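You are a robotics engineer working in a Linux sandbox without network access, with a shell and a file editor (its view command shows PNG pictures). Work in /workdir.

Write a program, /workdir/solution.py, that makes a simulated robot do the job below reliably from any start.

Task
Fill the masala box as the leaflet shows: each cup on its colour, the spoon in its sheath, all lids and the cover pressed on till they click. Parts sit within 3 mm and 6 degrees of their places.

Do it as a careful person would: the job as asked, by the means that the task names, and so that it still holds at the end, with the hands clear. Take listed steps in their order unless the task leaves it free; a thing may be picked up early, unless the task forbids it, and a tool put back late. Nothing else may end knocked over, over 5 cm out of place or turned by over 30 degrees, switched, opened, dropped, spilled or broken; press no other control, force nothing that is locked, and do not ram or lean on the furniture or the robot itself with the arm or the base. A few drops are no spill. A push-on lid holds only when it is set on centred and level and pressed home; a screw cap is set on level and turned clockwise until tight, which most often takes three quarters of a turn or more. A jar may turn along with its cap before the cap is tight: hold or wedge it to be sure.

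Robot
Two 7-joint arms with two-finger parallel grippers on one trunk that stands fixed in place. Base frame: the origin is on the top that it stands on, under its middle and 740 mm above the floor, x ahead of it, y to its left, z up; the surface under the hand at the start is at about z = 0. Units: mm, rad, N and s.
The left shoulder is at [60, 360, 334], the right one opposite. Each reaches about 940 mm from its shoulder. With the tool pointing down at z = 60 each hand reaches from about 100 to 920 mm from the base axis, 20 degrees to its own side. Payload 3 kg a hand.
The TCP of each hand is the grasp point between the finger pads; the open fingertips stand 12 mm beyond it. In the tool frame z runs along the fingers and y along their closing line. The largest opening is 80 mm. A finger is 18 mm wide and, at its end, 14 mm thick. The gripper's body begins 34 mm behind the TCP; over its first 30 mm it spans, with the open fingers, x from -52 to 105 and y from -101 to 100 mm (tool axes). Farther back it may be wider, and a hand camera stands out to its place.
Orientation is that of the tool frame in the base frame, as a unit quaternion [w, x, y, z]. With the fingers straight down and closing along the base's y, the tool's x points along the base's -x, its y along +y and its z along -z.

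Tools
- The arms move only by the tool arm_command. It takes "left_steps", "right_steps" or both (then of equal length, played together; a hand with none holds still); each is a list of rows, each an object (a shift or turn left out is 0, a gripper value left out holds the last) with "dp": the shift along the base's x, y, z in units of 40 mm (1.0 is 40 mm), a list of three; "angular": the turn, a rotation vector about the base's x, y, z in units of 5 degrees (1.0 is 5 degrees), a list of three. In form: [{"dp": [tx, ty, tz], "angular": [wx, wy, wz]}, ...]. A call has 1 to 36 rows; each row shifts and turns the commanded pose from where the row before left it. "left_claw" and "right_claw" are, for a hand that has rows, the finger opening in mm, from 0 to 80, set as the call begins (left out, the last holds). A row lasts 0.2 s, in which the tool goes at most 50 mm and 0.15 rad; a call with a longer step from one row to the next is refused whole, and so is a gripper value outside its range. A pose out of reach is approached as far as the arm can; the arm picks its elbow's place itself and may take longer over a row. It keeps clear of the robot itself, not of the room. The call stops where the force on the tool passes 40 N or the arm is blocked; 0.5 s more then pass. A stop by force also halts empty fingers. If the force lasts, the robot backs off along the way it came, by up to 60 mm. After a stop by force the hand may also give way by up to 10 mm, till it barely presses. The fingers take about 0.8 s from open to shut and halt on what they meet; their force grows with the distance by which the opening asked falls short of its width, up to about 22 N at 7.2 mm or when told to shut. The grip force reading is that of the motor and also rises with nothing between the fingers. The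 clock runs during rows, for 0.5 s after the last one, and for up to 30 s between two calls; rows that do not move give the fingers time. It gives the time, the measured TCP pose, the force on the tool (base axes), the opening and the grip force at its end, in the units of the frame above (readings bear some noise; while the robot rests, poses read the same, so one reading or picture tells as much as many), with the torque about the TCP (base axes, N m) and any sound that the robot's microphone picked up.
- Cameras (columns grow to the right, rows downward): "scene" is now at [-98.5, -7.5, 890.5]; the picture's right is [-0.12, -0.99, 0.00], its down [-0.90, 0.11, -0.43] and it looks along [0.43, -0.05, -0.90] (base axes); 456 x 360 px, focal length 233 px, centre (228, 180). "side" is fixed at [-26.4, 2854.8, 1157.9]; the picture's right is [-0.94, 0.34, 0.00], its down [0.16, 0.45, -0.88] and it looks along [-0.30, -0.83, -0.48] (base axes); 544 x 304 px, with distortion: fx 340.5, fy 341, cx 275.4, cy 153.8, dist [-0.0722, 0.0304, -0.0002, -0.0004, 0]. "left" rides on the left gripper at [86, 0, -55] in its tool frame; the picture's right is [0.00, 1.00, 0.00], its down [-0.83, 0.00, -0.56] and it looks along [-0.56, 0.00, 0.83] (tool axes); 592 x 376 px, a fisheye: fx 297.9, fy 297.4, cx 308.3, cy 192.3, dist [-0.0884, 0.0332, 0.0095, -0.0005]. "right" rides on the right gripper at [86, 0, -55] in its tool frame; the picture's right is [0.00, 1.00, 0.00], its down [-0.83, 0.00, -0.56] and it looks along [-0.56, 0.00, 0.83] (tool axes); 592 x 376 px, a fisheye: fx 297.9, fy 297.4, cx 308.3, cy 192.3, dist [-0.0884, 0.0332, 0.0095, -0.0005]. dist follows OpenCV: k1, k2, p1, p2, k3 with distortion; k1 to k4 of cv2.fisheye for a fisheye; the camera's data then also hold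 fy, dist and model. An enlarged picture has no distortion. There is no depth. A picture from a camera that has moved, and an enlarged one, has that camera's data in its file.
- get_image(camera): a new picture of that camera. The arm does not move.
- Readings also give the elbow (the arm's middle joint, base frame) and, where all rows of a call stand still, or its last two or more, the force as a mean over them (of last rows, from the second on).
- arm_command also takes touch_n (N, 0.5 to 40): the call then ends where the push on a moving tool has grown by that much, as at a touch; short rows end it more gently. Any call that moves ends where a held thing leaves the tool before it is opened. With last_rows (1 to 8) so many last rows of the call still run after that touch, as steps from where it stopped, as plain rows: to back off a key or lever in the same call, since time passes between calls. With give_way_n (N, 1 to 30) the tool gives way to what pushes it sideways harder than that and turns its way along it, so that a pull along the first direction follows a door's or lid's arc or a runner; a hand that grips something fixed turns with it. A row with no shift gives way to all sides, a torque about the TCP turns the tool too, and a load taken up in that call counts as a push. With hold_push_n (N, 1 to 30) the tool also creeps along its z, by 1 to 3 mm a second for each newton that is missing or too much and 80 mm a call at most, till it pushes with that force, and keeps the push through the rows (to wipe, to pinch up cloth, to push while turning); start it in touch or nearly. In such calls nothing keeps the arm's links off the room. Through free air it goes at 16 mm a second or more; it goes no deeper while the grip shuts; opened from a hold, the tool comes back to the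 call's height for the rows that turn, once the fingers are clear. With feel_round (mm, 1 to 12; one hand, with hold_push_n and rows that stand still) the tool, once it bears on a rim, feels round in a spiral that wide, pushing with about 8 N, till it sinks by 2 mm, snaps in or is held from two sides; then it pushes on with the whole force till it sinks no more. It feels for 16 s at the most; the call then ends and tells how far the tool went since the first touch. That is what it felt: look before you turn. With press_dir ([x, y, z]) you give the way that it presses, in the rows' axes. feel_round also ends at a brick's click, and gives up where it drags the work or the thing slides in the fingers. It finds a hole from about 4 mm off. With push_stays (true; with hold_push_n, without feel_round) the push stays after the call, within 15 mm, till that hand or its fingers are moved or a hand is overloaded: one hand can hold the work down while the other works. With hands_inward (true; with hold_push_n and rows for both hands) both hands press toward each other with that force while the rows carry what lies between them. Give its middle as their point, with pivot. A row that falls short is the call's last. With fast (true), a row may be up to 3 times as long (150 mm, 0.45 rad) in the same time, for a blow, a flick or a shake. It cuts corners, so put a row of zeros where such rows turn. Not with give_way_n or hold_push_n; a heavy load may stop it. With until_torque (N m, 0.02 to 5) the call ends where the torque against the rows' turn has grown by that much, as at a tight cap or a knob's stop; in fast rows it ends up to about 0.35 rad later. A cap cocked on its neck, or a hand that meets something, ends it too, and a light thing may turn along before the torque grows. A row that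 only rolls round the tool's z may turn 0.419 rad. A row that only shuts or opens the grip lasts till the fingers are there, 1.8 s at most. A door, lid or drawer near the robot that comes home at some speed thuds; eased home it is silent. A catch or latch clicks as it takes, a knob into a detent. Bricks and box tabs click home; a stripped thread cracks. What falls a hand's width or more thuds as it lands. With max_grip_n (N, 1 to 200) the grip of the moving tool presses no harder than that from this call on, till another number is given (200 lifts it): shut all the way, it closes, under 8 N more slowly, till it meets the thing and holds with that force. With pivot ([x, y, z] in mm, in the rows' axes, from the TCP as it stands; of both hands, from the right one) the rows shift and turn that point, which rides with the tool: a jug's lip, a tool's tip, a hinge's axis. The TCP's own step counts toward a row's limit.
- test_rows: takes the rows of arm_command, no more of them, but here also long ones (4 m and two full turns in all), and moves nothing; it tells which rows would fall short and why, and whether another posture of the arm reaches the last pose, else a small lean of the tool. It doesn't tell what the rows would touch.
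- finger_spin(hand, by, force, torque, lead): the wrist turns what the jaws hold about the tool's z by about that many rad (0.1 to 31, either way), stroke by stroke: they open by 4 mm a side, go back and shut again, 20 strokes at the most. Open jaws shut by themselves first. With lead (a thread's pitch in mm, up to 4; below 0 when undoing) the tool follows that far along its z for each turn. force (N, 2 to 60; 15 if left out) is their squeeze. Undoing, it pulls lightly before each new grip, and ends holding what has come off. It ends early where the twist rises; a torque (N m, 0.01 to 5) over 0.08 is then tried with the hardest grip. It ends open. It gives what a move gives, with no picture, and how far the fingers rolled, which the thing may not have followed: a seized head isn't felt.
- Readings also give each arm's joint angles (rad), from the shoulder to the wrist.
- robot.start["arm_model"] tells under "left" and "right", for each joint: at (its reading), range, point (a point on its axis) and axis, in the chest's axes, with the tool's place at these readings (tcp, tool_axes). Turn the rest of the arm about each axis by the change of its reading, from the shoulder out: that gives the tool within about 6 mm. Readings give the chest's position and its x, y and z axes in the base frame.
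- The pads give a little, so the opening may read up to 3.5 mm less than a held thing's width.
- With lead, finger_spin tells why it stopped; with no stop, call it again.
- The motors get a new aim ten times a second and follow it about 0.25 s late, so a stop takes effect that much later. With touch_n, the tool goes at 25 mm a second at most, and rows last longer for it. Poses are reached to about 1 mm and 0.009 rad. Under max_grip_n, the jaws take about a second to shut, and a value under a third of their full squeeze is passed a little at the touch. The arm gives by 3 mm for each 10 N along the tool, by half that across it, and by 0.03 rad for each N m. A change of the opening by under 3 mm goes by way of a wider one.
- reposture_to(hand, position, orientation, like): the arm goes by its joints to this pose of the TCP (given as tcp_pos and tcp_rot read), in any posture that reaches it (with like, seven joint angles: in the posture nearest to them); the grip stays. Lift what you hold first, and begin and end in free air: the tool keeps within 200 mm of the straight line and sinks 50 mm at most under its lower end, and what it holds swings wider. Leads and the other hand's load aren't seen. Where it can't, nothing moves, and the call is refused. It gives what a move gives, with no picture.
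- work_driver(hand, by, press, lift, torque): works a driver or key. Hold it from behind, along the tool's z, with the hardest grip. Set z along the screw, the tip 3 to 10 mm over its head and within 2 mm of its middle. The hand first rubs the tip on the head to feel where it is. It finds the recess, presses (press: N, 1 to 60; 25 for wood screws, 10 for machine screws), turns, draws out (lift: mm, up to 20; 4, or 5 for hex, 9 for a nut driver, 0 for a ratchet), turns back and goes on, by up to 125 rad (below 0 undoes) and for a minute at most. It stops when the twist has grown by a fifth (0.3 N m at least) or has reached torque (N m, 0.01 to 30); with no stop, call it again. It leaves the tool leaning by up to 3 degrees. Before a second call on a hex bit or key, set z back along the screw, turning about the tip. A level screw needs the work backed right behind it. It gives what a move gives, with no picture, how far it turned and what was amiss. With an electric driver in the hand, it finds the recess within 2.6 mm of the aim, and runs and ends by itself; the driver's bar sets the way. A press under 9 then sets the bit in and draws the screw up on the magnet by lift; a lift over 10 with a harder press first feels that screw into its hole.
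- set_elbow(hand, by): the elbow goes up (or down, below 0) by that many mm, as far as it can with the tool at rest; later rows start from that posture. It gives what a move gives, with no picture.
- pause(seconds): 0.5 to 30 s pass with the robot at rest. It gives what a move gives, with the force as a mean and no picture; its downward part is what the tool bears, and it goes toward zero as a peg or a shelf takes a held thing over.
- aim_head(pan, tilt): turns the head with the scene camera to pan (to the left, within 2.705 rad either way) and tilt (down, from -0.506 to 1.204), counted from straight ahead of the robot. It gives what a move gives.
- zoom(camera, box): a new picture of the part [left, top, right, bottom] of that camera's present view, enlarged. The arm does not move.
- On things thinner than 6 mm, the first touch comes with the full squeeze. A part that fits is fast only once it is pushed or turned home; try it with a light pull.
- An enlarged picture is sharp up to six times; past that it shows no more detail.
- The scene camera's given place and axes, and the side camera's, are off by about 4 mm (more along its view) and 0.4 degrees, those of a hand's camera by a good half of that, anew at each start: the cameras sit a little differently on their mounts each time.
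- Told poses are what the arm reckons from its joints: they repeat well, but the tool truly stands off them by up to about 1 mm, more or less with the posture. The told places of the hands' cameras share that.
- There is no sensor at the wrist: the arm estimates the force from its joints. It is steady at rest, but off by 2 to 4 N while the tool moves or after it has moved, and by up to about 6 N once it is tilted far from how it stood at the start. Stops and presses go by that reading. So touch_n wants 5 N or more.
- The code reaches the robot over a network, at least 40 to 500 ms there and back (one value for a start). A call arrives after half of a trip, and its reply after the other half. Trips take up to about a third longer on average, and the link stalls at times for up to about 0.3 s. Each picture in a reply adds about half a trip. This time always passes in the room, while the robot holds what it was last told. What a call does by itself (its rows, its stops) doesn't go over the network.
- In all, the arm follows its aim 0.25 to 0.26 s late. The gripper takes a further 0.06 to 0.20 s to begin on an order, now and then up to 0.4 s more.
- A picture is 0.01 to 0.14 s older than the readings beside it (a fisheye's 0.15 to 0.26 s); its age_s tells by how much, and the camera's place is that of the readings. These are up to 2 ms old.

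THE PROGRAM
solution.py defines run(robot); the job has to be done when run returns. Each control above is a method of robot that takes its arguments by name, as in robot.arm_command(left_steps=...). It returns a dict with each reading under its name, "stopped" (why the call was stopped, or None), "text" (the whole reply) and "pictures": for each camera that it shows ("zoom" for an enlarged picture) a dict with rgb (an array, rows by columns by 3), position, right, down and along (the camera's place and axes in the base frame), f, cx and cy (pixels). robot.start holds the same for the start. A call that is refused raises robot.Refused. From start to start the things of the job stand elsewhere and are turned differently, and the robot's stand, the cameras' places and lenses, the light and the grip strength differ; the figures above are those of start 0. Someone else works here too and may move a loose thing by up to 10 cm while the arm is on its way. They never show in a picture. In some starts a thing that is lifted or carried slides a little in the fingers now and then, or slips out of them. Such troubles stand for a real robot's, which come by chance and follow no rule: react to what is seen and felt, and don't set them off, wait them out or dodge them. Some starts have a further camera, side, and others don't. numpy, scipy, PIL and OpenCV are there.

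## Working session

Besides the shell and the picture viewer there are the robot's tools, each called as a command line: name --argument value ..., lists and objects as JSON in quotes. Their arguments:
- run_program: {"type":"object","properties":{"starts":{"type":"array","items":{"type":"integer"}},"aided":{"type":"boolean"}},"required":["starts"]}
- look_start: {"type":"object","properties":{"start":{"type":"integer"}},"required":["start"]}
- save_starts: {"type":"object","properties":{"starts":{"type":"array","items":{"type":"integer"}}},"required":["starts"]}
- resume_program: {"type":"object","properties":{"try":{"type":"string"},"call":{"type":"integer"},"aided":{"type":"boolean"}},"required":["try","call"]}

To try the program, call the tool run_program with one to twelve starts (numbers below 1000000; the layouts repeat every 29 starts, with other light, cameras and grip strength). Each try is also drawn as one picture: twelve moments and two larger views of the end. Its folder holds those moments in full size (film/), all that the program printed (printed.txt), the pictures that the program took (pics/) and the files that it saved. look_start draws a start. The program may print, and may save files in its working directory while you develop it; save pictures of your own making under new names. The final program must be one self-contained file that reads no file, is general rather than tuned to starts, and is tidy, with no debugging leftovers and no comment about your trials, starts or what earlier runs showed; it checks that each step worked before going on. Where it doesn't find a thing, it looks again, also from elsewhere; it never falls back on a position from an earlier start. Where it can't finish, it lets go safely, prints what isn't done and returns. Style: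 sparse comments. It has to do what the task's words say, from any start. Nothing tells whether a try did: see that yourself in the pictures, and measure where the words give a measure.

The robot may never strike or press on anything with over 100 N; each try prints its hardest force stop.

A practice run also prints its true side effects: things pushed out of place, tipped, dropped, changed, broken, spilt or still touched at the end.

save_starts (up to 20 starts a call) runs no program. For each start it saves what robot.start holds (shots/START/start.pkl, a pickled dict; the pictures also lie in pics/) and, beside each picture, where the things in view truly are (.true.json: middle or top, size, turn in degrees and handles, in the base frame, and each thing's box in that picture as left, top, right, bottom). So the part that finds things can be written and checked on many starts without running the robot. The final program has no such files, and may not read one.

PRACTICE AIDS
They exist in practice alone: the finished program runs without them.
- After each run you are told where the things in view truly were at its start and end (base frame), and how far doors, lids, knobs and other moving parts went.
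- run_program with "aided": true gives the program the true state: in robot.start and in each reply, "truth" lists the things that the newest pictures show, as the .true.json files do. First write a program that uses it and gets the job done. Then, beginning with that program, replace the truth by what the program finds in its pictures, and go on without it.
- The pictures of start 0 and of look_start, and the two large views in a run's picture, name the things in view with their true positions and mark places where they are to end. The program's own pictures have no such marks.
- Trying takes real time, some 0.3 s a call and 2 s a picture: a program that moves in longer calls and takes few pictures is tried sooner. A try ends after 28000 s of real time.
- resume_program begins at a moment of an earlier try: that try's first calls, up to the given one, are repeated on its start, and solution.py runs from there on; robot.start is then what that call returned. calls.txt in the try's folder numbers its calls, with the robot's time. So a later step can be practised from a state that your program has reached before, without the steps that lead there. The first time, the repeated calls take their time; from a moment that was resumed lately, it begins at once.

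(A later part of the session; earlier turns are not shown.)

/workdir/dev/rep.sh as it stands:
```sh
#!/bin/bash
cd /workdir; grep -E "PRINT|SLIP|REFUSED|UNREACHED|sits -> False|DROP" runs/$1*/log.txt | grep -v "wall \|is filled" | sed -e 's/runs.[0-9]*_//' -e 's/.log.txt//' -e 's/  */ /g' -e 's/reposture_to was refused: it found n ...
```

run_program --starts '[3003,4001,4002,4003,4004,4005,4006,4007,4008,4009,4010,4011]'

```text
start 3003: the program ran to its end; ended at 723 s after 471 calls; force stops 0; side effects: none; picture: runs/036_start3003/film.png
truly, at the start (base frame, mm): masala box middle [389.0, -159.0, 33.0], turned 178.0 degrees; salt cup middle [487.0, 5.0, 31.0], turned -90.0 degrees; turmeric cup middle [208.0, -82.0, 19.0], turned 130.0 degrees; pepper cup middle [414.0, 109.0, 31.0], turned 74.0 degrees; chilli cup middle [324.0, -5.0, 31.0], turned -166.0 degrees; cardamom cup middle [487.0, 205.0, 31.0], turned -90.0 degrees; coriander cup middle [325.0, 221.0, 31.0], turned -178.0 degrees; fenugreek cup middle [583.0, 141.0, 19.0], turned 65.0 degrees; cup lid middle [487.0, 291.0, 12.0], turned -49.0 degrees; cup lid middle [323.0, 119.0, 24.0], turned 118.0 degrees; cup lid middle [207.0, 243.0, 19.0], turned -46.0 degrees; cup lid middle [224.0, 59.0, 24.0], turned -2.0 degrees; cup lid middle [196.0, -219.0, 12.0], turned -31.0 degrees; cup lid middle [344.0, -315.0, 20.0], turned 91.0 degrees; cup lid middle [299.0, -653.0, 12.0], turned 144.0 degrees; window cover middle [408.0, -475.0, 30.0], turned -90.0 degrees
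truly, at the end (base frame, mm): masala box middle [389.0, -159.0, 33.0], turned 178.0 degrees; salt cup middle [389.0, -159.0, 23.0], turned -92.0 degrees; turmeric cup middle [325.0, -157.0, 23.0], turned 169.0 degrees; pepper cup middle [355.0, -214.0, 23.0], turned 142.0 degrees; chilli cup middle [419.0, -215.0, 23.0], turned 172.0 degrees; cardamom cup middle [453.0, -161.0, 23.0], turned -101.0 degrees; coriander cup middle [423.0, -105.0, 23.0], turned 171.0 degrees; fenugreek cup middle [358.0, -102.0, 23.0], turned 43.0 degrees; spice spoon middle [386.0, -243.0, 33.0], turned 175.0 degrees; cup lid middle [389.0, -159.0, 46.0], turned -51.0 degrees; cup lid middle [419.0, -215.0, 46.0], turned 96.0 degrees; cup lid middle [423.0, -105.0, 46.0], turned -57.0 degrees; cup lid middle [453.0, -161.0, 46.0], turned -85.0 degrees; cup lid middle [355.0, -214.0, 46.0], turned 27.0 degrees; cup lid middle [325.0, -157.0, 46.0], turned 180.0 degrees; cup lid middle [358.0, -102.0, 46.0], turned 149.0 degrees
The masala box is filled and closed.
wall 970 cpu 111 calls 471 rss 258

start 4001: the program ran to its end; ended at 761 s after 448 calls; force stops 0; side effects: none; picture: runs/036_start4001/film.png
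truly, at the start (base frame, mm): masala box middle [372.0, -145.0, 33.0], turned -90.0 degrees; salt cup middle [487.0, 55.0, 31.0], turned -90.0 degrees; turmeric cup middle [327.0, 20.0, 31.0], turned 169.0 degrees; pepper cup middle [467.0, 338.0, 19.0], turned 115.0 degrees; chilli cup middle [363.0, 111.0, 31.0], turned -104.0 degrees; cardamom cup middle [410.0, -8.0, 26.0], turned -71.0 degrees; coriander cup middle [312.0, 349.0, 19.0], turned -143.0 degrees; fenugreek cup middle [582.0, 176.0, 19.0], turned 17.0 degrees; cup lid middle [161.0, 225.0, 12.0], turned -72.0 degrees; cup lid middle [185.0, 42.0, 12.0], turned -87.0 degrees; cup lid middle [221.0, 333.0, 12.0], turned 16.0 degrees; cup lid middle [270.0, 133.0, 24.0], turned 46.0 degrees; cup lid middle [205.0, -310.0, 22.0], turned -153.0 degrees; cup lid middle [204.0, -214.0, 12.0], turned -169.0 degrees; window cover middle [416.0, -420.0, 30.0], turned -88.0 degrees; masala leaflet middle [642.0, -145.0, 133.0], turned -90.0 degrees
truly, at the end (base frame, mm): masala box middle [372.0, -146.0, 33.0], turned -90.0 degrees; salt cup middle [372.0, -147.0, 23.0], turned -50.0 degrees; turmeric cup middle [372.0, -211.0, 23.0], turned 119.0 degrees; pepper cup middle [427.0, -178.0, 23.0], turned -95.0 degrees; chilli cup middle [427.0, -114.0, 23.0], turned 146.0 degrees; cardamom cup middle [371.0, -82.0, 23.0], turned -50.0 degrees; coriander cup middle [316.0, -114.0, 23.0], turned -173.0 degrees; fenugreek cup middle [317.0, -179.0, 23.0], turned 26.0 degrees; spice spoon middle [457.0, -146.0, 33.0], turned -90.0 degrees; cup lid middle [372.0, -211.0, 46.0], turned -72.0 degrees; cup lid middle [427.0, -178.0, 46.0], turned 103.0 degrees; cup lid middle [317.0, -179.0, 46.0], turned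 -164.0 degrees; cup lid middle [372.0, -147.0, 46.0], turned 66.0 degrees; cup lid middle [316.0, -114.0, 46.0], turned 75.0 degrees; cup lid middle [427.0, -114.0, 46.0], turned 32.0 degrees; cup lid middle [371.0, -82.0, 46.0], turned 5.0 degrees
The masala box is filled and closed.
wall 943 cpu 98 calls 448 rss 190

start 4002: the program ran to its end; ended at 1021 s after 566 calls; force stops 0; side effects: none; picture: runs/036_start4002/film.png
truly, at the start (base frame, mm): masala box middle [401.0, -46.0, 33.0], turned -82.0 degrees; salt cup middle [408.0, 157.0, 31.0], turned 142.0 degrees; turmeric cup middle [322.0, 117.0, 31.0], turned -161.0 degrees; pepper cup middle [571.0, 282.0, 19.0], turned 77.0 degrees; chilli cup middle [408.0, 255.0, 31.0], turned -90.0 degrees; cardamom cup middle [431.0, 441.0, 19.0], turned -64.0 degrees; coriander cup middle [547.0, 368.0, 25.0], turned 149.0 degrees; fenugreek cup middle [322.0, 205.0, 31.0], turned 83.0 degrees; spice spoon middle [252.0, 145.0, 41.0], turned -90.0 degrees; cup lid middle [303.0, 391.0, 24.0], turned 31.0 degrees; cup lid middle [190.0, 155.0, 18.0], turned 155.0 degrees; cup lid middle [223.0, 56.0, 12.0], turned -163.0 degrees; cup lid middle [208.0, 300.0, 22.0], turned 88.0 degrees; cup lid middle [207.0, -427.0, 21.0], turned -1.0 degrees; cup lid middle [255.0, -530.0, 12.0], turned -88.0 degrees; cup lid middle [166.0, -251.0, 12.0], turned 110.0 degrees
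truly, at the end (base frame, mm): masala box middle [401.0, -46.0, 33.0], turned -82.0 degrees; salt cup middle [401.0, -45.0, 23.0], turned -170.0 degrees; turmeric cup middle [410.0, -110.0, 23.0], turned 146.0 degrees; pepper cup middle [461.0, -70.0, 23.0], turned -56.0 degrees; chilli cup middle [452.0, -7.0, 23.0], turned -112.0 degrees; cardamom cup middle [393.0, 18.0, 23.0], turned -157.0 degrees; coriander cup middle [343.0, -22.0, 23.0], turned 47.0 degrees; fenugreek cup middle [350.0, -85.0, 23.0], turned 80.0 degrees; spice spoon middle [485.0, -35.0, 33.0], turned -82.0 degrees; cup lid middle [461.0, -70.0, 46.0], turned 68.0 degrees; cup lid middle [452.0, -7.0, 46.0], turned 74.0 degrees; cup lid middle [401.0, -45.0, 46.0], turned -156.0 degrees; cup lid middle [343.0, -22.0, 46.0], turned 114.0 degrees; cup lid middle [350.0, -85.0, 46.0], turned 27.0 degrees; cup lid middle [393.0, 18.0, 46.0], turned 131.0 degrees; cup lid middle [410.0, -110.0, 46.0], turned 18.0 degrees
The masala box is filled and closed.
wall 1308 cpu 146 calls 564 rss 254

start 4003: the program ran to its end; ended at 565 s after 397 calls; force stops 0; side effects: none; picture: runs/036_start4003/film.png
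truly, at the start (base frame, mm): masala box middle [399.0, -150.0, 33.0], turned -101.0 degrees; salt cup middle [578.0, 185.0, 19.0], turned 142.0 degrees; turmeric cup middle [186.0, -54.0, 19.0], turned -1.0 degrees; pepper cup middle [363.0, 130.0, 31.0], turned 171.0 degrees; chilli cup middle [195.0, 23.0, 25.0], turned 81.0 degrees; cardamom cup middle [480.0, 286.0, 31.0], turned 14.0 degrees; coriander cup middle [173.0, 248.0, 19.0], turned 31.0 degrees; fenugreek cup middle [336.0, 35.0, 31.0], turned 171.0 degrees; cup lid middle [466.0, 188.0, 24.0], turned -159.0 degrees; cup lid middle [369.0, 349.0, 12.0], turned 55.0 degrees; cup lid middle [332.0, 258.0, 24.0], turned -172.0 degrees; cup lid middle [218.0, 140.0, 24.0], turned -173.0 degrees; cup lid middle [221.0, -309.0, 20.0], turned -14.0 degrees; window cover middle [449.0, -546.0, 29.0], turned 54.0 degrees; masala leaflet middle [642.0, -145.0, 133.0], turned -90.0 degrees; spice board middle [372.0, 155.0, 16.0], turned -90.0 degrees
truly, at the end (base frame, mm): masala box middle [400.0, -150.0, 33.0], turned -100.0 degrees; salt cup middle [400.0, -150.0, 23.0], turned 101.0 degrees; turmeric cup middle [387.0, -213.0, 23.0], turned -12.0 degrees; pepper cup middle [448.0, -191.0, 23.0], turned -109.0 degrees; chilli cup middle [460.0, -128.0, 23.0], turned -31.0 degrees; cardamom cup middle [412.0, -86.0, 23.0], turned -46.0 degrees; coriander cup middle [351.0, -108.0, 23.0], turned 31.0 degrees; fenugreek cup middle [339.0, -171.0, 23.0], turned 130.0 degrees; spice spoon middle [483.0, -165.0, 33.0], turned -101.0 degrees; cup lid middle [400.0, -150.0, 46.0], turned -180.0 degrees; cup lid middle [460.0, -128.0, 46.0], turned -126.0 degrees; cup lid middle [448.0, -191.0, 46.0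], turned -72.0 degrees; cup lid middle [412.0, -86.0, 46.0], turned 157.0 degrees; cup lid middle [351.0, -108.0, 46.0], turned -85.0 degrees; cup lid middle [339.0, -171.0, 46.0], turned 123.0 degrees; cup lid middle [387.0, -213.0, 46.0], turned -141.0 degrees
The masala box is filled and closed.
wall 741 cpu 80 calls 397 rss 189

start 4004: the program ran to its end; ended at 756 s after 425 calls; force stops 0; side effects: none; picture: runs/036_start4004/film.png
truly, at the start (base frame, mm): masala box middle [363.0, -271.0, 33.0], turned -91.0 degrees; salt cup middle [172.0, 83.0, 19.0], turned 131.0 degrees; turmeric cup middle [345.0, -81.0, 31.0], turned 165.0 degrees; pepper cup middle [355.0, 249.0, 19.0], turned 70.0 degrees; chilli cup middle [230.0, 248.0, 19.0], turned 70.0 degrees; cardamom cup middle [509.0, 76.0, 31.0], turned 138.0 degrees; coriander cup middle [465.0, 219.0, 25.0], turned 173.0 degrees; fenugreek cup middle [324.0, 101.0, 31.0], turned -180.0 degrees; spice spoon middle [252.0, -55.0, 41.0], turned -90.0 degrees; cup lid middle [180.0, -42.0, 12.0], turned 65.0 degrees; cup lid middle [198.0, -173.0, 12.0], turned 163.0 degrees; cup lid middle [252.0, 155.0, 24.0], turned -90.0 degrees; cup lid middle [454.0, -20.0, 24.0], turned 8.0 degrees; cup lid middle [264.0, -499.0, 24.0], turned 99.0 degrees; cup lid middle [205.0, -291.0, 12.0], turned 158.0 degrees; cup lid middle [205.0, -637.0, 21.0], turned -26.0 degrees
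truly, at the end (base frame, mm): masala box middle [363.0, -270.0, 33.0], turned -91.0 degrees; salt cup middle [363.0, -270.0, 23.0], turned -160.0 degrees; turmeric cup middle [361.0, -335.0, 23.0], turned -172.0 degrees; pepper cup middle [418.0, -303.0, 23.0], turned -131.0 degrees; chilli cup middle [420.0, -239.0, 23.0], turned 179.0 degrees; cardamom cup middle [365.0, -207.0, 23.0], turned 57.0 degrees; coriander cup middle [309.0, -238.0, 23.0], turned 171.0 degrees; fenugreek cup middle [307.0, -301.0, 23.0], turned 139.0 degrees; spice spoon middle [449.0, -272.0, 33.0], turned -91.0 degrees; cup lid middle [365.0, -207.0, 46.0], turned 133.0 degrees; cup lid middle [418.0, -303.0, 46.0], turned -159.0 degrees; cup lid middle [420.0, -239.0, 46.0], turned -61.0 degrees; cup lid middle [363.0, -270.0, 46.0], turned -3.0 degrees; cup lid middle [307.0, -301.0, 46.0], turned 158.0 degrees; cup lid middle [309.0, -238.0, 46.0], turned 5.0 degrees; cup lid middle [361.0, -335.0, 46.0], turned 75.0 degrees
The masala box is filled and closed.
wall 933 cpu 90 calls 420 rss 194

start 4005: the program ran to its end; ended at 944 s after 625 calls; force stops 0; side effects: none; picture: runs/036_start4005/film.png
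truly, at the start (base frame, mm): masala box middle [349.0, -155.0, 33.0], turned -171.0 degrees; salt cup middle [387.0, 74.0, 31.0], turned 81.0 degrees; turmeric cup middle [160.0, -97.0, 19.0], turned -3.0 degrees; pepper cup middle [312.0, 320.0, 25.0], turned 24.0 degrees; chilli cup middle [441.0, 155.0, 31.0], turned -94.0 degrees; cardamom cup middle [546.0, 176.0, 25.0], turned 85.0 degrees; coriander cup middle [472.0, 270.0, 31.0], turned -35.0 degrees; fenugreek cup middle [560.0, 264.0, 19.0], turned -8.0 degrees; spice spoon middle [252.0, 45.0, 41.0], turned -90.0 degrees; cup lid middle [176.0, 37.0, 12.0], turned 159.0 degrees; cup lid middle [153.0, 233.0, 12.0], turned 175.0 degrees; cup lid middle [221.0, 345.0, 12.0], turned 52.0 degrees; cup lid middle [245.0, 204.0, 24.0], turned 84.0 degrees; cup lid middle [152.0, -261.0, 12.0], turned 176.0 degrees; cup lid middle [295.0, -616.0, 18.0], turned -83.0 degrees; window cover middle [464.0, -507.0, 30.0], turned 169.0 degrees
truly, at the end (base frame, mm): masala box middle [349.0, -156.0, 33.0], turned -171.0 degrees; salt cup middle [349.0, -155.0, 23.0], turned 49.0 degrees; turmeric cup middle [285.0, -165.0, 23.0], turned 65.0 degrees; pepper cup middle [325.0, -216.0, 23.0], turned 84.0 degrees; chilli cup middle [389.0, -206.0, 23.0], turned -16.0 degrees; cardamom cup middle [411.0, -146.0, 23.0], turned 153.0 degrees; coriander cup middle [372.0, -96.0, 23.0], turned -77.0 degrees; fenugreek cup middle [309.0, -105.0, 23.0], turned 102.0 degrees; spice spoon middle [362.0, -239.0, 33.0], turned -175.0 degrees; cup lid middle [349.0, -155.0, 46.0], turned 137.0 degrees; cup lid middle [309.0, -105.0, 46.0], turned -96.0 degrees; cup lid middle [372.0, -96.0, 46.0], turned -11.0 degrees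; cup lid middle [325.0, -216.0, 46.0], turned 103.0 degrees; cup lid middle [285.0, -165.0, 46.0], turned -146.0 degrees; cup lid middle [411.0, -146.0, 46.0], turned -73.0 degrees; cup lid middle [389.0, -206.0, 46.0], turned 55.0 degrees
The masala box is filled and closed.
wall 1321 cpu 165 calls 621 rss 191

start 4006: the program ran to its end; ended at 776 s after 409 calls; force stops 0; side effects: none; picture: runs/036_start4006/film.png
truly, at the start (base frame, mm): masala box middle [397.0, -188.0, 33.0], turned -90.0 degrees; salt cup middle [431.0, 44.0, 31.0], turned 59.0 degrees; turmeric cup middle [343.0, -1.0, 27.0], turned -77.0 degrees; pepper cup middle [407.0, 283.0, 31.0], turned -60.0 degrees; chilli cup middle [195.0, 118.0, 25.0], turned 55.0 degrees; cardamom cup middle [438.0, 152.0, 31.0], turned 114.0 degrees; coriander cup middle [292.0, 262.0, 31.0], turned 175.0 degrees; fenugreek cup middle [563.0, 249.0, 19.0], turned 70.0 degrees; cup lid middle [203.0, -72.0, 12.0], turned -159.0 degrees; cup lid middle [285.0, 115.0, 24.0], turned -3.0 degrees; cup lid middle [208.0, 235.0, 22.0], turned -59.0 degrees; cup lid middle [260.0, 352.0, 12.0], turned 131.0 degrees; cup lid middle [401.0, -363.0, 24.0], turned -42.0 degrees; cup lid middle [156.0, -259.0, 12.0], turned -97.0 degrees; window cover middle [389.0, -547.0, 30.0], turned 91.0 degrees; masala leaflet middle [644.0, -108.0, 133.0], turned -91.0 degrees
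truly, at the end (base frame, mm): masala box middle [398.0, -188.0, 33.0], turned -91.0 degrees; salt cup middle [399.0, -189.0, 23.0], turned -2.0 degrees; turmeric cup middle [398.0, -253.0, 23.0], turned -129.0 degrees; pepper cup middle [454.0, -221.0, 23.0], turned 139.0 degrees; chilli cup middle [455.0, -156.0, 23.0], turned 73.0 degrees; cardamom cup middle [400.0, -124.0, 23.0], turned 144.0 degrees; coriander cup middle [344.0, -156.0, 23.0], turned 154.0 degrees; fenugreek cup middle [342.0, -220.0, 23.0], turned 20.0 degrees; spice spoon middle [483.0, -189.0, 33.0], turned -91.0 degrees; cup lid middle [399.0, -189.0, 46.0], turned 160.0 degrees; cup lid middle [455.0, -156.0, 46.0], turned -34.0 degrees; cup lid middle [342.0, -220.0, 46.0], turned -67.0 degrees; cup lid middle [398.0, -253.0, 46.0], turned -90.0 degrees; cup lid middle [454.0, -221.0, 46.0], turned -8.0 degrees; cup lid middle [344.0, -156.0, 46.0], turned 162.0 degrees; cup lid middle [400.0, -124.0, 46.0], turned -137.0 degrees
The masala box is filled and closed.
wall 938 cpu 88 calls 407 rss 190

start 4007: the program ran to its end; ended at 668 s after 459 calls; force stops 0; side effects: none; picture: runs/036_start4007/film.png
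truly, at the start (base frame, mm): masala box middle [407.0, -167.0, 33.0], turned -95.0 degrees; salt cup middle [556.0, 155.0, 19.0], turned 91.0 degrees; turmeric cup middle [205.0, -158.0, 19.0], turned 2.0 degrees; pepper cup middle [483.0, 111.0, 31.0], turned -99.0 degrees; chilli cup middle [253.0, 215.0, 31.0], turned 74.0 degrees; cardamom cup middle [443.0, 341.0, 19.0], turned 20.0 degrees; coriander cup middle [289.0, 346.0, 19.0], turned -53.0 degrees; fenugreek cup middle [358.0, 132.0, 31.0], turned -115.0 degrees; spice spoon middle [252.0, 45.0, 41.0], turned -90.0 degrees; cup lid middle [398.0, 243.0, 24.0], turned -146.0 degrees; cup lid middle [166.0, 184.0, 12.0], turned 97.0 degrees; cup lid middle [180.0, -49.0, 12.0], turned 21.0 degrees; cup lid middle [506.0, 242.0, 24.0], turned -18.0 degrees; cup lid middle [183.0, -245.0, 12.0], turned 136.0 degrees; cup lid middle [169.0, -497.0, 12.0], turned -146.0 degrees; cup lid middle [305.0, -607.0, 20.0], turned -32.0 degrees
truly, at the end (base frame, mm): masala box middle [407.0, -166.0, 33.0], turned -96.0 degrees; salt cup middle [407.0, -167.0, 23.0], turned 86.0 degrees; turmeric cup middle [400.0, -230.0, 23.0], turned 7.0 degrees; pepper cup middle [459.0, -204.0, 23.0], turned -105.0 degrees; chilli cup middle [464.0, -140.0, 23.0], turned 88.0 degrees; cardamom cup middle [413.0, -103.0, 23.0], turned -106.0 degrees; coriander cup middle [354.0, -129.0, 23.0], turned -76.0 degrees; fenugreek cup middle [348.0, -193.0, 23.0], turned -142.0 degrees; spice spoon middle [491.0, -175.0, 33.0], turned -96.0 degrees; cup lid middle [464.0, -140.0, 46.0], turned -172.0 degrees; cup lid middle [400.0, -230.0, 46.0], turned 131.0 degrees; cup lid middle [459.0, -204.0, 46.0], turned 11.0 degrees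; cup lid middle [407.0, -167.0, 46.0], turned -54.0 degrees; cup lid middle [354.0, -129.0, 46.0], turned 103.0 degrees; cup lid middle [348.0, -193.0, 46.0], turned -63.0 degrees; cup lid middle [413.0, -103.0, 46.0], turned 55.0 degrees
The masala box is filled and closed.
wall 881 cpu 101 calls 459 rss 287

start 4008: the program ran to its end; ended at 775 s after 420 calls; force stops 0; side effects: none; picture: runs/036_start4008/film.png
truly, at the start (base frame, mm): masala box middle [372.0, -245.0, 33.0], turned -90.0 degrees; salt cup middle [582.0, 38.0, 19.0], turned -112.0 degrees; turmeric cup middle [425.0, 248.0, 19.0], turned 13.0 degrees; pepper cup middle [494.0, -87.0, 31.0], turned -3.0 degrees; chilli cup middle [366.0, 122.0, 31.0], turned -179.0 degrees; cardamom cup middle [545.0, 153.0, 25.0], turned -6.0 degrees; coriander cup middle [329.0, 218.0, 25.0], turned 96.0 degrees; fenugreek cup middle [220.0, -245.0, 19.0], turned -55.0 degrees; spice spoon middle [252.0, -55.0, 41.0], turned -90.0 degrees; cup lid middle [174.0, -61.0, 12.0], turned 29.0 degrees; cup lid middle [388.0, -78.0, 24.0], turned 4.0 degrees; cup lid middle [246.0, 197.0, 24.0], turned 25.0 degrees; cup lid middle [402.0, 35.0, 24.0], turned 31.0 degrees; cup lid middle [239.0, -403.0, 22.0], turned -37.0 degrees; cup lid middle [238.0, -580.0, 24.0], turned 27.0 degrees; cup lid middle [173.0, -678.0, 12.0], turned 102.0 degrees
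truly, at the end (base frame, mm): masala box middle [372.0, -245.0, 33.0], turned -90.0 degrees; salt cup middle [372.0, -245.0, 23.0], turned -152.0 degrees; turmeric cup middle [371.0, -309.0, 23.0], turned -7.0 degrees; pepper cup middle [427.0, -277.0, 23.0], turned 166.0 degrees; chilli cup middle [428.0, -213.0, 23.0], turned 41.0 degrees; cardamom cup middle [371.0, -181.0, 23.0], turned -46.0 degrees; coriander cup middle [317.0, -213.0, 23.0], turned 66.0 degrees; fenugreek cup middle [316.0, -277.0, 23.0], turned -65.0 degrees; spice spoon middle [457.0, -244.0, 33.0], turned -88.0 degrees; cup lid middle [427.0, -277.0, 46.0], turned -146.0 degrees; cup lid middle [428.0, -213.0, 46.0], turned 164.0 degrees; cup lid middle [371.0, -181.0, 46.0], turned 87.0 degrees; cup lid middle [372.0, -245.0, 46.0], turned 80.0 degrees; cup lid middle [317.0, -213.0, 46.0], turned -108.0 degrees; cup lid middle [316.0, -277.0, 46.0], turned 96.0 degrees; cup lid middle [371.0, -309.0, 46.0], turned -108.0 degrees
The masala box is filled and closed.
wall 930 cpu 81 calls 420 rss 190

start 4009: the program ran to its end; ended at 688 s after 416 calls; force stops 0; side effects: none; picture: runs/036_start4009/film.png
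truly, at the start (base frame, mm): masala box middle [339.0, -49.0, 33.0], turned 91.0 degrees; salt cup middle [491.0, 176.0, 31.0], turned -175.0 degrees; turmeric cup middle [500.0, 12.0, 19.0], turned -81.0 degrees; pepper cup middle [555.0, 269.0, 19.0], turned 173.0 degrees; chilli cup middle [408.0, 255.0, 31.0], turned -90.0 degrees; cardamom cup middle [334.0, 291.0, 31.0], turned 14.0 degrees; coriander cup middle [563.0, 349.0, 19.0], turned 23.0 degrees; fenugreek cup middle [166.0, 105.0, 19.0], turned 171.0 degrees; spice spoon middle [252.0, 145.0, 41.0], turned -90.0 degrees; cup lid middle [324.0, 135.0, 24.0], turned 68.0 degrees; cup lid middle [308.0, 440.0, 12.0], turned -27.0 degrees; cup lid middle [205.0, 423.0, 18.0], turned -111.0 degrees; cup lid middle [239.0, 305.0, 24.0], turned -116.0 degrees; cup lid middle [152.0, 26.0, 12.0], turned -90.0 degrees; cup lid middle [157.0, -144.0, 12.0], turned 80.0 degrees; cup lid middle [296.0, -503.0, 20.0], turned -71.0 degrees
truly, at the end (base frame, mm): masala box middle [339.0, -49.0, 33.0], turned 91.0 degrees; salt cup middle [339.0, -49.0, 23.0], turned -134.0 degrees; turmeric cup middle [338.0, 14.0, 23.0], turned -159.0 degrees; pepper cup middle [283.0, -18.0, 23.0], turned 145.0 degrees; chilli cup middle [284.0, -83.0, 23.0], turned -48.0 degrees; cardamom cup middle [340.0, -112.0, 23.0], turned 106.0 degrees; coriander cup middle [395.0, -79.0, 23.0], turned -26.0 degrees; fenugreek cup middle [393.0, -16.0, 23.0], turned 172.0 degrees; spice spoon middle [254.0, -51.0, 33.0], turned 91.0 degrees; cup lid middle [339.0, -49.0, 46.0], turned 59.0 degrees; cup lid middle [338.0, 14.0, 46.0], turned -155.0 degrees; cup lid middle [395.0, -79.0, 46.0], turned -109.0 degrees; cup lid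 middle [393.0, -16.0, 46.0], turned -85.0 degrees; cup lid middle [283.0, -18.0, 46.0], turned 32.0 degrees; cup lid middle [284.0, -83.0, 46.0], turned 112.0 degrees; cup lid middle [340.0, -112.0, 46.0], turned 30.0 degrees
The masala box is filled and closed.
wall 853 cpu 83 calls 416 rss 189

start 4010: the program ran to its end; ended at 659 s after 427 calls; force stops 0; side effects: none; picture: runs/036_start4010/film.png
truly, at the start (base frame, mm): masala box middle [391.0, -175.0, 33.0], turned -96.0 degrees; salt cup middle [496.0, -5.0, 26.0], turned -8.0 degrees; turmeric cup middle [391.0, 87.0, 31.0], turned 76.0 degrees; pepper cup middle [586.0, 168.0, 19.0], turned -110.0 degrees; chilli cup middle [160.0, 127.0, 19.0], turned -23.0 degrees; cardamom cup middle [521.0, 251.0, 31.0], turned 4.0 degrees; coriander cup middle [171.0, 225.0, 19.0], turned 152.0 degrees; fenugreek cup middle [174.0, 34.0, 19.0], turned 96.0 degrees; spice spoon middle [252.0, 45.0, 41.0], turned -90.0 degrees; cup lid middle [377.0, 211.0, 24.0], turned -113.0 degrees; cup lid middle [493.0, 343.0, 12.0], turned 88.0 degrees; cup lid middle [218.0, -79.0, 12.0], turned -151.0 degrees; cup lid middle [242.0, 330.0, 12.0], turned 25.0 degrees; cup lid middle [171.0, -178.0, 12.0], turned 92.0 degrees; cup lid middle [443.0, -346.0, 24.0], turned -65.0 degrees; cup lid middle [230.0, -588.0, 22.0], turned 31.0 degrees
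truly, at the end (base frame, mm): masala box middle [392.0, -175.0, 33.0], turned -96.0 degrees; salt cup middle [392.0, -176.0, 23.0], turned -25.0 degrees; turmeric cup middle [386.0, -239.0, 23.0], turned 111.0 degrees; pepper cup middle [444.0, -214.0, 23.0], turned -16.0 degrees; chilli cup middle [450.0, -149.0, 23.0], turned 1.0 degrees; cardamom cup middle [398.0, -112.0, 23.0], turned 38.0 degrees; coriander cup middle [340.0, -138.0, 23.0], turned -145.0 degrees; fenugreek cup middle [334.0, -201.0, 23.0], turned 70.0 degrees; spice spoon middle [476.0, -185.0, 33.0], turned -97.0 degrees; cup lid middle [450.0, -149.0, 46.0], turned -149.0 degrees; cup lid middle [392.0, -176.0, 46.0], turned 32.0 degrees; cup lid middle [444.0, -214.0, 46.0], turned 43.0 degrees; cup lid middle [340.0, -138.0, 46.0], turned 69.0 degrees; cup lid middle [398.0, -112.0, 46.0], turned -93.0 degrees; cup lid middle [386.0, -239.0, 46.0], turned 69.0 degrees; cup lid middle [334.0, -201.0, 46.0], turned 129.0 degrees
The masala box is filled and closed.
wall 830 cpu 83 calls 426 rss 192

start 4011: the program ran to its end; ended at 804 s after 495 calls; force stops 0; side effects: none; picture: runs/036_start4011/film.png
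truly, at the start (base frame, mm): masala box middle [381.0, -124.0, 33.0], turned -88.0 degrees; salt cup middle [504.0, 69.0, 31.0], turned 85.0 degrees; turmeric cup middle [408.0, 55.0, 31.0], turned -90.0 degrees; pepper cup middle [487.0, 155.0, 31.0], turned -90.0 degrees; chilli cup middle [572.0, 292.0, 19.0], turned 31.0 degrees; cardamom cup middle [436.0, 257.0, 31.0], turned 76.0 degrees; coriander cup middle [573.0, 204.0, 19.0], turned -144.0 degrees; fenugreek cup middle [188.0, 38.0, 19.0], turned -170.0 degrees; cup lid middle [323.0, 50.0, 24.0], turned -3.0 degrees; cup lid middle [345.0, 355.0, 12.0], turned 127.0 degrees; cup lid middle [173.0, 288.0, 12.0], turned 121.0 degrees; cup lid middle [203.0, 139.0, 20.0], turned -109.0 degrees; cup lid middle [223.0, -271.0, 18.0], turned 91.0 degrees; window cover middle [442.0, -549.0, 29.0], turned 87.0 degrees; masala leaflet middle [651.0, -67.0, 133.0], turned -90.0 degrees; spice board middle [372.0, 155.0, 16.0], turned -90.0 degrees
truly, at the end (base frame, mm): masala box middle [382.0, -124.0, 33.0], turned -88.0 degrees; salt cup middle [382.0, -125.0, 23.0], turned 117.0 degrees; turmeric cup middle [384.0, -189.0, 23.0], turned -98.0 degrees; pepper cup middle [438.0, -155.0, 23.0], turned 112.0 degrees; chilli cup middle [436.0, -91.0, 23.0], turned -147.0 degrees; cardamom cup middle [380.0, -60.0, 23.0], turned 107.0 degrees; coriander cup middle [326.0, -95.0, 23.0], turned 168.0 degrees; fenugreek cup middle [328.0, -158.0, 23.0], turned -118.0 degrees; spice spoon middle [467.0, -122.0, 33.0], turned -88.0 degrees; cup lid middle [438.0, -155.0, 46.0], turned -111.0 degrees; cup lid middle [382.0, -125.0, 46.0], turned 179.0 degrees; cup lid middle [326.0, -95.0, 46.0], turned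 -117.0 degrees; cup lid middle [380.0, -60.0, 46.0], turned -151.0 degrees; cup lid middle [384.0, -189.0, 46.0], turned -167.0 degrees; cup lid middle [328.0, -158.0, 46.0], turned -134.0 degrees; cup lid middle [436.0, -91.0, 46.0], turned -57.0 degrees
The masala box is filled and closed.
wall 1043 cpu 118 calls 495 rss 251
```

```bash
cd /workdir; dev/rep.sh 036; for r in runs/036*; do echo $r $(grep -c "snap\|click" $r/log.txt); done; ls runs/036_start4005
```

```text
start3003:[226 340] SLIP right reposture_to [502.3 190.3 159.1]
start3003:[226 340] PRINT cardamom cup capped and seated: the lid slipped out of the right hand
start4002:[182 328] REFUSED left noway [-1.13, 0.01, 0.51, 2.78, -2.53, -0.45, -2.23] [0.13, 0.29, 0.12, 2.18, -0.33, 0.85, -0.73] [293.6 405.8 130.8]
start4002:[182 328] REFUSED left noway [-1.13, 0.01, 0.51, 2.78, -2.53, -0.45, -2.23] [-0.5, 0.15, 0.32, 2.48, -1.43, 0.2, -1.48] [293.6 405.8 130.8] 
start4002:[222 404] SLIP right reposture_to [453.7 216.9 218.4]
start4002:[222 404] PRINT cardamom cup capped and seated: the lid slipped out of the right hand
start4002:[428 772] SLIP right arm_command [233.4 269. 112.5]
start4002:[428 772] PRINT coriander cup capped and seated: the lid slipped out of the right hand
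start4004:[355 640] REFUSED right noway [-1.62, 0.1, 2.54, 2.93, 2.66, -0.43, 1.04] [1.02, 0.17, -0.06, 2.44, 0.02, 0.53, -0.46] [ 201.1 -281. 120.4] 
start4004:[355 640] REFUSED right noway [-1.62, 0.1, 2.54, 2.93, 2.66, -0.43, 1.04] [-0.3, 0.13, 1.24, 2.69, 1.34, 0.05, 0.29] [ 201.1 -281. 120.4] [3
start4004:[356 643] REFUSED right noway [-1.03, 0.11, 1.97, 2.83, 1.94, -0.18, 0.74] [-0.3, 0.13, 1.24, 2.69, 1.34, 0.05, 0.29] [ 314.6 -168.2 120.7] 
start4004:[356 643] REFUSED right noway [-1.03, 0.11, 1.97, 2.83, 1.94, -0.18, 0.74] [0.89, 0.17, 0.03, 2.43, -0.01, 0.53, 0.24] [ 314.6 -168.2 120.7]
start4004:[356 643] REFUSED right noway [-1.03, 0.11, 1.97, 2.83, 1.94, -0.18, 0.74] [-0.07, 0.14, 1.0, 2.63, 0.96, 0.17, 0.49] [ 314.6 -168.2 120.7] 
start4005:[326 489] REFUSED right noway [-2.66, 0.22, 1.76, 2.81, 2.6, -0.43, 0.83] [-1.13, -0.31, 1.45, 2.71, 0.6, 0.56, -0.63] [ 160.5 -550.2 119.4]
start4005:[326 489] REFUSED right noway [-2.66, 0.22, 1.76, 2.81, 2.6, -0.43, 0.83] [-1.9, -0.04, 1.6, 2.76, 1.6, 0.07, 0.1] [ 160.5 -550.2 119.4] [ 3
start4005:[327 491] REFUSED right noway [-2.25, 0.08, 1.66, 2.78, 2.1, -0.18, 0.47] [-1.9, -0.04, 1.6, 2.76, 1.6, 0.07, 0.1] [ 262.7 -603.6 115.9] [ 3
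start4005:[327 491] REFUSED right noway [-2.25, 0.08, 1.66, 2.78, 2.1, -0.18, 0.47] [-1.27, 0.19, 1.29, 2.51, 0.88, 0.29, 0.7] [ 262.7 -603.6 115.9] [
start4005:[408 619] PRINT fenugreek cup capped and seated: no lid is to be seen
start4005:[464 704] UNREACHED right way [220.7 345.1 26.9] lean 30 yaw -10 [0.55, 1.25, 1.0, 1.24, -0.4, 1.15, 1.51]
start4005:[464 704] PRINT fenugreek cup capped and seated: the right arm cannot get there
start4006:[268 506] REFUSED left noway [-1.6, 0.27, 1.87, 2.86, 2.49, -0.44, 0.01] [-0.33, 0.32, 0.99, 2.46, 1.1, 0.34, 0.27] [261.1 351.9 118.6] [446
start4006:[305 584] REFUSED left noway [-1.0, 0.36, 1.27, 2.45, 2.75, -0.15, -0.24] [0.01, 0.42, 0.02, 2.01, 0.44, 1.1, 0.62] [452.7 236.7 139.2] [590
start4007:[373 542] SLIP left arm_command [376.5 46. 160.8]
start4007:[373 542] PRINT coriander cup capped and seated: the capped slipped out of the left hand
start4010:[325 501] REFUSED right noway [0.67, 0.39, -1.67, 2.67, 0.72, 0.89, 0.06] [0.59, -0.12, -1.29, 2.58, 0.15, 0.75, 0.84] [ 245. -664.7 133.2] 
start4011:[267 431] SLIP right arm_command [ 180. -559.1 118.4]
start4011:[267 431] PRINT turmeric cup capped and seated: the lid slipped out of the right hand
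runs/036_start3003 8
runs/036_start4001 8
runs/036_start4002 8
runs/036_start4003 8
runs/036_start4004 8
runs/036_start4005 8
runs/036_start4006 8
runs/036_start4007 8
runs/036_start4008 8
runs/036_start4009 8
runs/036_start4010 8
runs/036_start4011 8
calls.txt
film
film.png
log.txt
pics
printed.txt
shots.pkl
solution.py
```

```bash
cd /workdir; for s in 3003 4005 4008 4001; do echo == $s; awk '/survey ->/{on=0} /choose/{on=1} /fill \(/{exit} on' runs/036_start$s/log.txt | cut -c1-200; done
```

```text
== 3003
[ 89 126] choose -> (left, <spoon [ 4.3  0.  53.1] t170.0 y180.0 s0.00>, <spoon [253.2  -7.2  12. ] t0.0 y0.0 s0.71>) pitch -10
[ 89 126] pick (left, <spoon [ 4.3  0.  53.1] t170.0 y180.0 s0.00>, <spoon [253.2  -7.2  12. ] t0.0 y0.0 s0.71>)
[ 90 128]   grip -> 27.4 
[ 96 138]   measure -> <spoon [252.   -4.5  12. ] t0.1 y0.3 s0.59> 
[ 99 143]   lower -> 0.6 way [247.   -4.5  65. ] lean 10 yaw 0 off [-0.3  0.2  0.6] F [ 1.2 -0.8 -1.4]
[100 144]   grip -> 16.0 
[101 146] set_in (left, B<box [ 388.1 -160.1    0. ] t0.0 y-91.7 s0.81>)
[105 151]   measure_load -> None [ 5.2 -1.8 53.5] ax [-10.2   2.4] s0.70
[105 151]   measure -> <box [ 389.4 -158.3    0. ] t0.0 y-92.0 s0.76> 
[108 156]   lower -> 0.5 way [ 386.2 -239.6   57.6] lean 11 yaw -92 off [-0.  -0.3  0.5] F [ 1.8 -0.4  3.2]
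[109 158]   grip -> 25.8 
[112 161] sits -> True <spoon [ 386.5 -244.4    4.5] t0.1 y-92.1 s0.63> box
== 4005
[177 248] choose -> (left, <spoon [ 4.3  0.  53.1] t170.0 y180.0 s0.00>, <spoon [252.   44.7  12. ] t0.0 y0.0 s0.71>) pitch -10
[177 248] pick (left, <spoon [ 4.3  0.  53.1] t170.0 y180.0 s0.00>, <spoon [252.   44.7  12. ] t0.0 y0.0 s0.71>)
[178 250]   grip -> 28.1 
[186 263]   measure -> <spoon [253.3  45.9  11.6] t1.8 y3.8 s0.57> 
[189 268]   lower -> 0.0 way [246.7  45.3  64.5] lean 12 yaw 4 off [-0.  -1.2  0. ] F [ 0.4 -1.1  1.1]
[190 269]   grip -> 15.8 
[191 271] set_in (left, B<box [ 349.2 -154.9    0. ] t0.0 y-81.4 s0.87>)
[196 277]   measure_load -> None [ 5.1 -0.9 52.7] ax [-11.1  -0. ] s0.66
[196 277]   measure -> <box [ 349.1 -153.8   -0.2] t0.0 y-81.6 s0.68> 
[199 282]   lower -> -0.0 way [ 361.8 -233.4   56.4] lean 11 yaw -81 off [ 0.3 -0.  -0. ] F [-1.3  0.8  4.1]
[200 283]   grip -> 25.7 
[203 286] sits -> True <spoon [ 362.  -238.9    3.8] t0.2 y-81.6 s0.63> box
== 4008
[ 89 156] choose -> (left, <spoon [ 4.3  0.  53.1] t170.0 y180.0 s0.00>, <spoon [249.6 -55.5  12. ] t0.0 y0.0 s0.75>) pitch -10
[ 89 156] pick (left, <spoon [ 4.3  0.  53.1] t170.0 y180.0 s0.00>, <spoon [249.6 -55.5  12. ] t0.0 y0.0 s0.75>)
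[ 90 159]   grip -> 28.0 
[ 96 169]   measure -> <spoon [252.  -55.   11.9] t0.4 y-0.8 s0.57> 
[ 99 175]   lower -> 0.2 way [246.7 -54.7  64.9] lean 10 yaw -1 off [ 0.7 -0.6  0.2] F [ 0.   0.1 -0.3]
[100 177]   grip -> 16.0 
[101 180] set_in (left, B<box [ 372.4 -244.7    0. ] t0.0 y-0.0 s0.81>)
[105 185]   measure_load -> None [ 5.2  2.5 53.4] ax [-10.2  -2.8] s0.40
[105 185]   measure -> <box [ 373.  -244.1   -0.3] t0.0 y-0.3 s0.76> 
[108 192]   lower -> 0.7 way [ 454.4 -244.4   57.3] lean 11 yaw -1 off [-0.6  0.4  0.7] F [0.4 0.3 3. ]
[109 193]   grip -> 26.0 
[112 197] sits -> True <spoon [ 458.3 -244.5    4.4] t0.3 y-0.3 s0.64> box
== 4001
[ 89 137] choose -> (left, <spoon [ 4.3  0.  53.1] t170.0 y180.0 s0.00>, <spoon [252.9  51.8  12. ] t0.0 y0.0 s0.75>) pitch -10
[ 89 137] pick (left, <spoon [ 4.3  0.  53.1] t170.0 y180.0 s0.00>, <spoon [252.9  51.8  12. ] t0.0 y0.0 s0.75>)
[ 90 141]   grip -> 27.6 
[ 97 152]   measure -> <spoon [252.   45.7  12.2] t1.0 y0.8 s0.52> 
[100 158]   lower -> 0.5 way [246.1  45.4  65.1] lean 11 yaw 1 off [ 0.6 -0.5  0.5] F [-0.8  0.5  1.4]
[101 159]   grip -> 15.9 
[102 162] set_in (left, B<box [ 372.8 -144.5    0. ] t0.0 y0.0 s0.78>)
[107 167]   measure_load -> None [ 6.   1.3 53.1] ax [-11.5  -0.9] s0.48
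[107 167]   measure -> <box [ 371.8 -144.4   -0.1] t0.0 y0.1 s0.76> 
[110 173]   lower -> 0.4 way [ 452.8 -144.8   57.2] lean 12 yaw 0 off [-0.2 -0.1  0.4] F [0.3 1.7 4.6]
[111 174]   grip -> 25.8 
[114 178] sits -> True <spoon [ 457.5 -144.2    4.4] t0.2 y0.2 s0.58> box
```

View /workdir/runs/036_start4005/film.png

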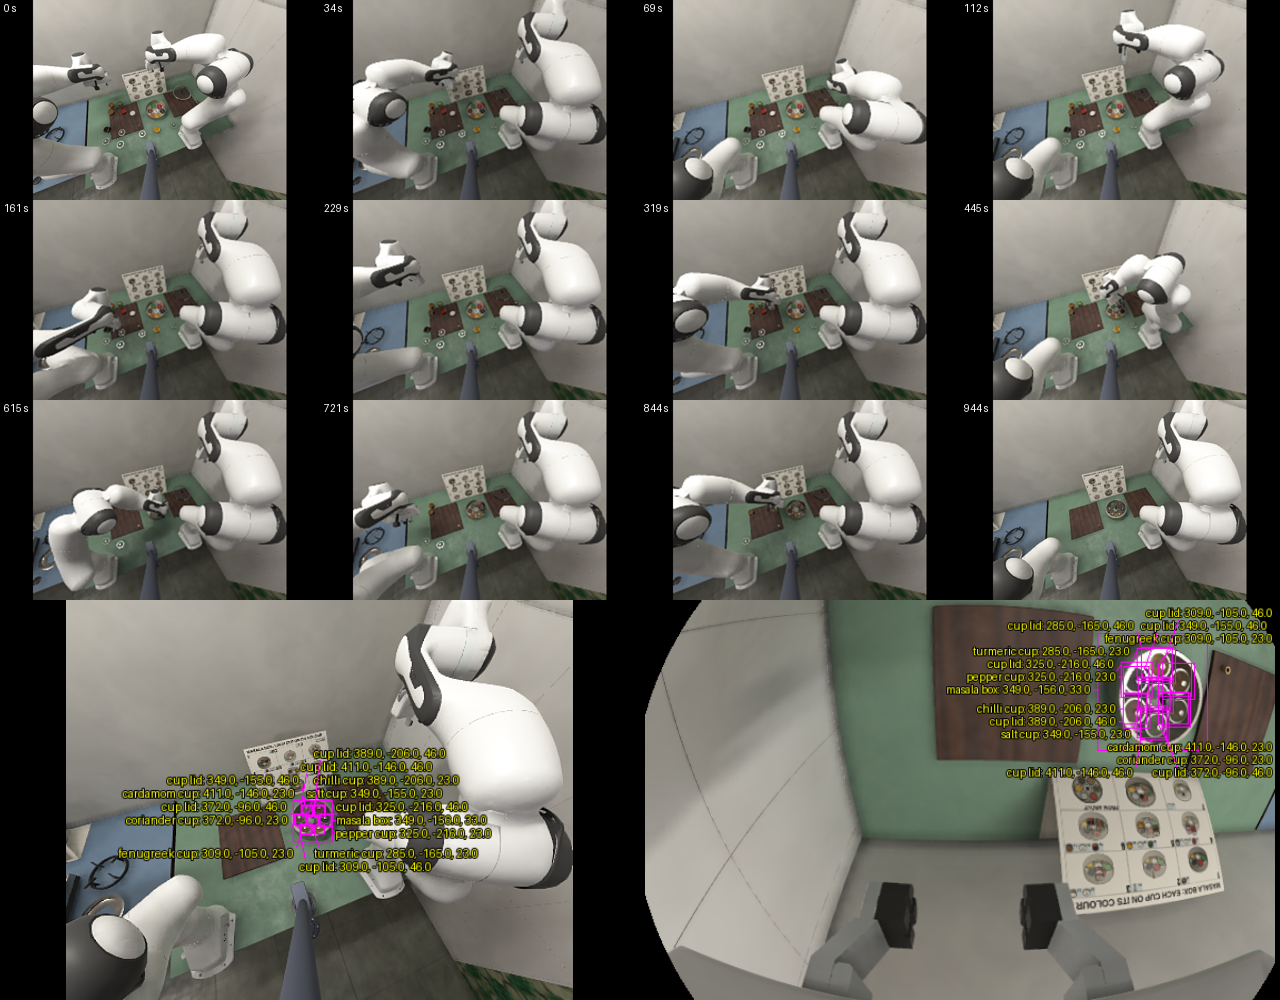

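```bash
cd /workdir; ls runs/036_start4005/film runs/036_start4005/pics | head -30; cat runs/036_start4005/printed.txt; tail -3 runs/036_start4005/calls.txt; cat dev/shots.py; grep -h "measure -> <spoon" runs/02[1-9]*/log.txt runs/03[46]*/log.txt | sed -e 's/.*] t/t/' | awk '{print $2}' | tr -d 'y' | sort -n | tr '\n' ' '
```

```text
runs/036_start4005/film:
00_0s.png
01_34s.png
02_69s.png
03_112s.png
04_161s.png
05_229s.png
06_319s.png
07_445s.png
08_615s.png
09_721s.png
10_844s.png
11_944s.png

runs/036_start4005/pics:
000_left.json
000_left.png
000_right.json
000_right.png
000_scene.json
000_scene.png
000_side.json
000_side.png
005_left.json
005_left.png
006_zoom.json
006_zoom.png
007_zoom.json
007_zoom.png
008_zoom.json
The masala box is filled and closed.
wall 1321 cpu 165 calls 621 rss 191
619 938.0 s arm_command
620 939.8 s arm_command
621 943.5 s reposture_to
exec(open('/workdir/dev/data.py').read())
def shots(run):
    run=sorted(_g.glob(f'/workdir/runs/{run}*'),key=len)[0] if not run.startswith('/') else run
    out={}
    with open(run+'/shots.pkl','rb') as f:
        while True:
            try: d=pickle.load(f)
            except EOFError: break
            out[d['n']]=d
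    return out
def sview(d):
    p=dict(d['pic'],rgb=cv2.imdecode(d['pic']['rgb'],1)); tcp,axes=d['pose']; o,c=Eyes.told(p)
    if d['mount'] is not None: o,c=o+axes@d['mount'][:3],turn(axes@d['mount'][3:])@c
    v=View(p,o,c).without(place(b,tcp,axes) for b in hand_bodies(d['opening'])); v.rgb*=d['balance']; return v
def sjob(d):
    job=Job(Fake(0)); job.room.things=[Thing(**t) for t in d['things']]; job.seated=d['seated']; job.rig.pose=lambda arm:d['pose']
    arm=[a for a in job.rig.arms if a.name==d['arm']][0]; arm.load=d['load'] and Thing(**d['load']); arm.opening=d['opening']; arm.mount=d['mount']
    return job,arm
def bgr(v): return np.ascontiguousarray(v.rgb[...,::-1].clip(0,255).astype('u1'))
-4.0 -2.7 -1.1 -0.8 -0.6 -0.6 -0.6 -0.5 -0.5 -0.5 -0.5 -0.4 -0.3 0 0 0 0 0.0 0.1 0.1 0.1 0.2 0.2 0.2 0.2 0.2 0.3 0.3 0.3 0.3 0.4 0.4 0.4 0.4 0.5 0.6 0.8 1.3 2.0 3.8 
```

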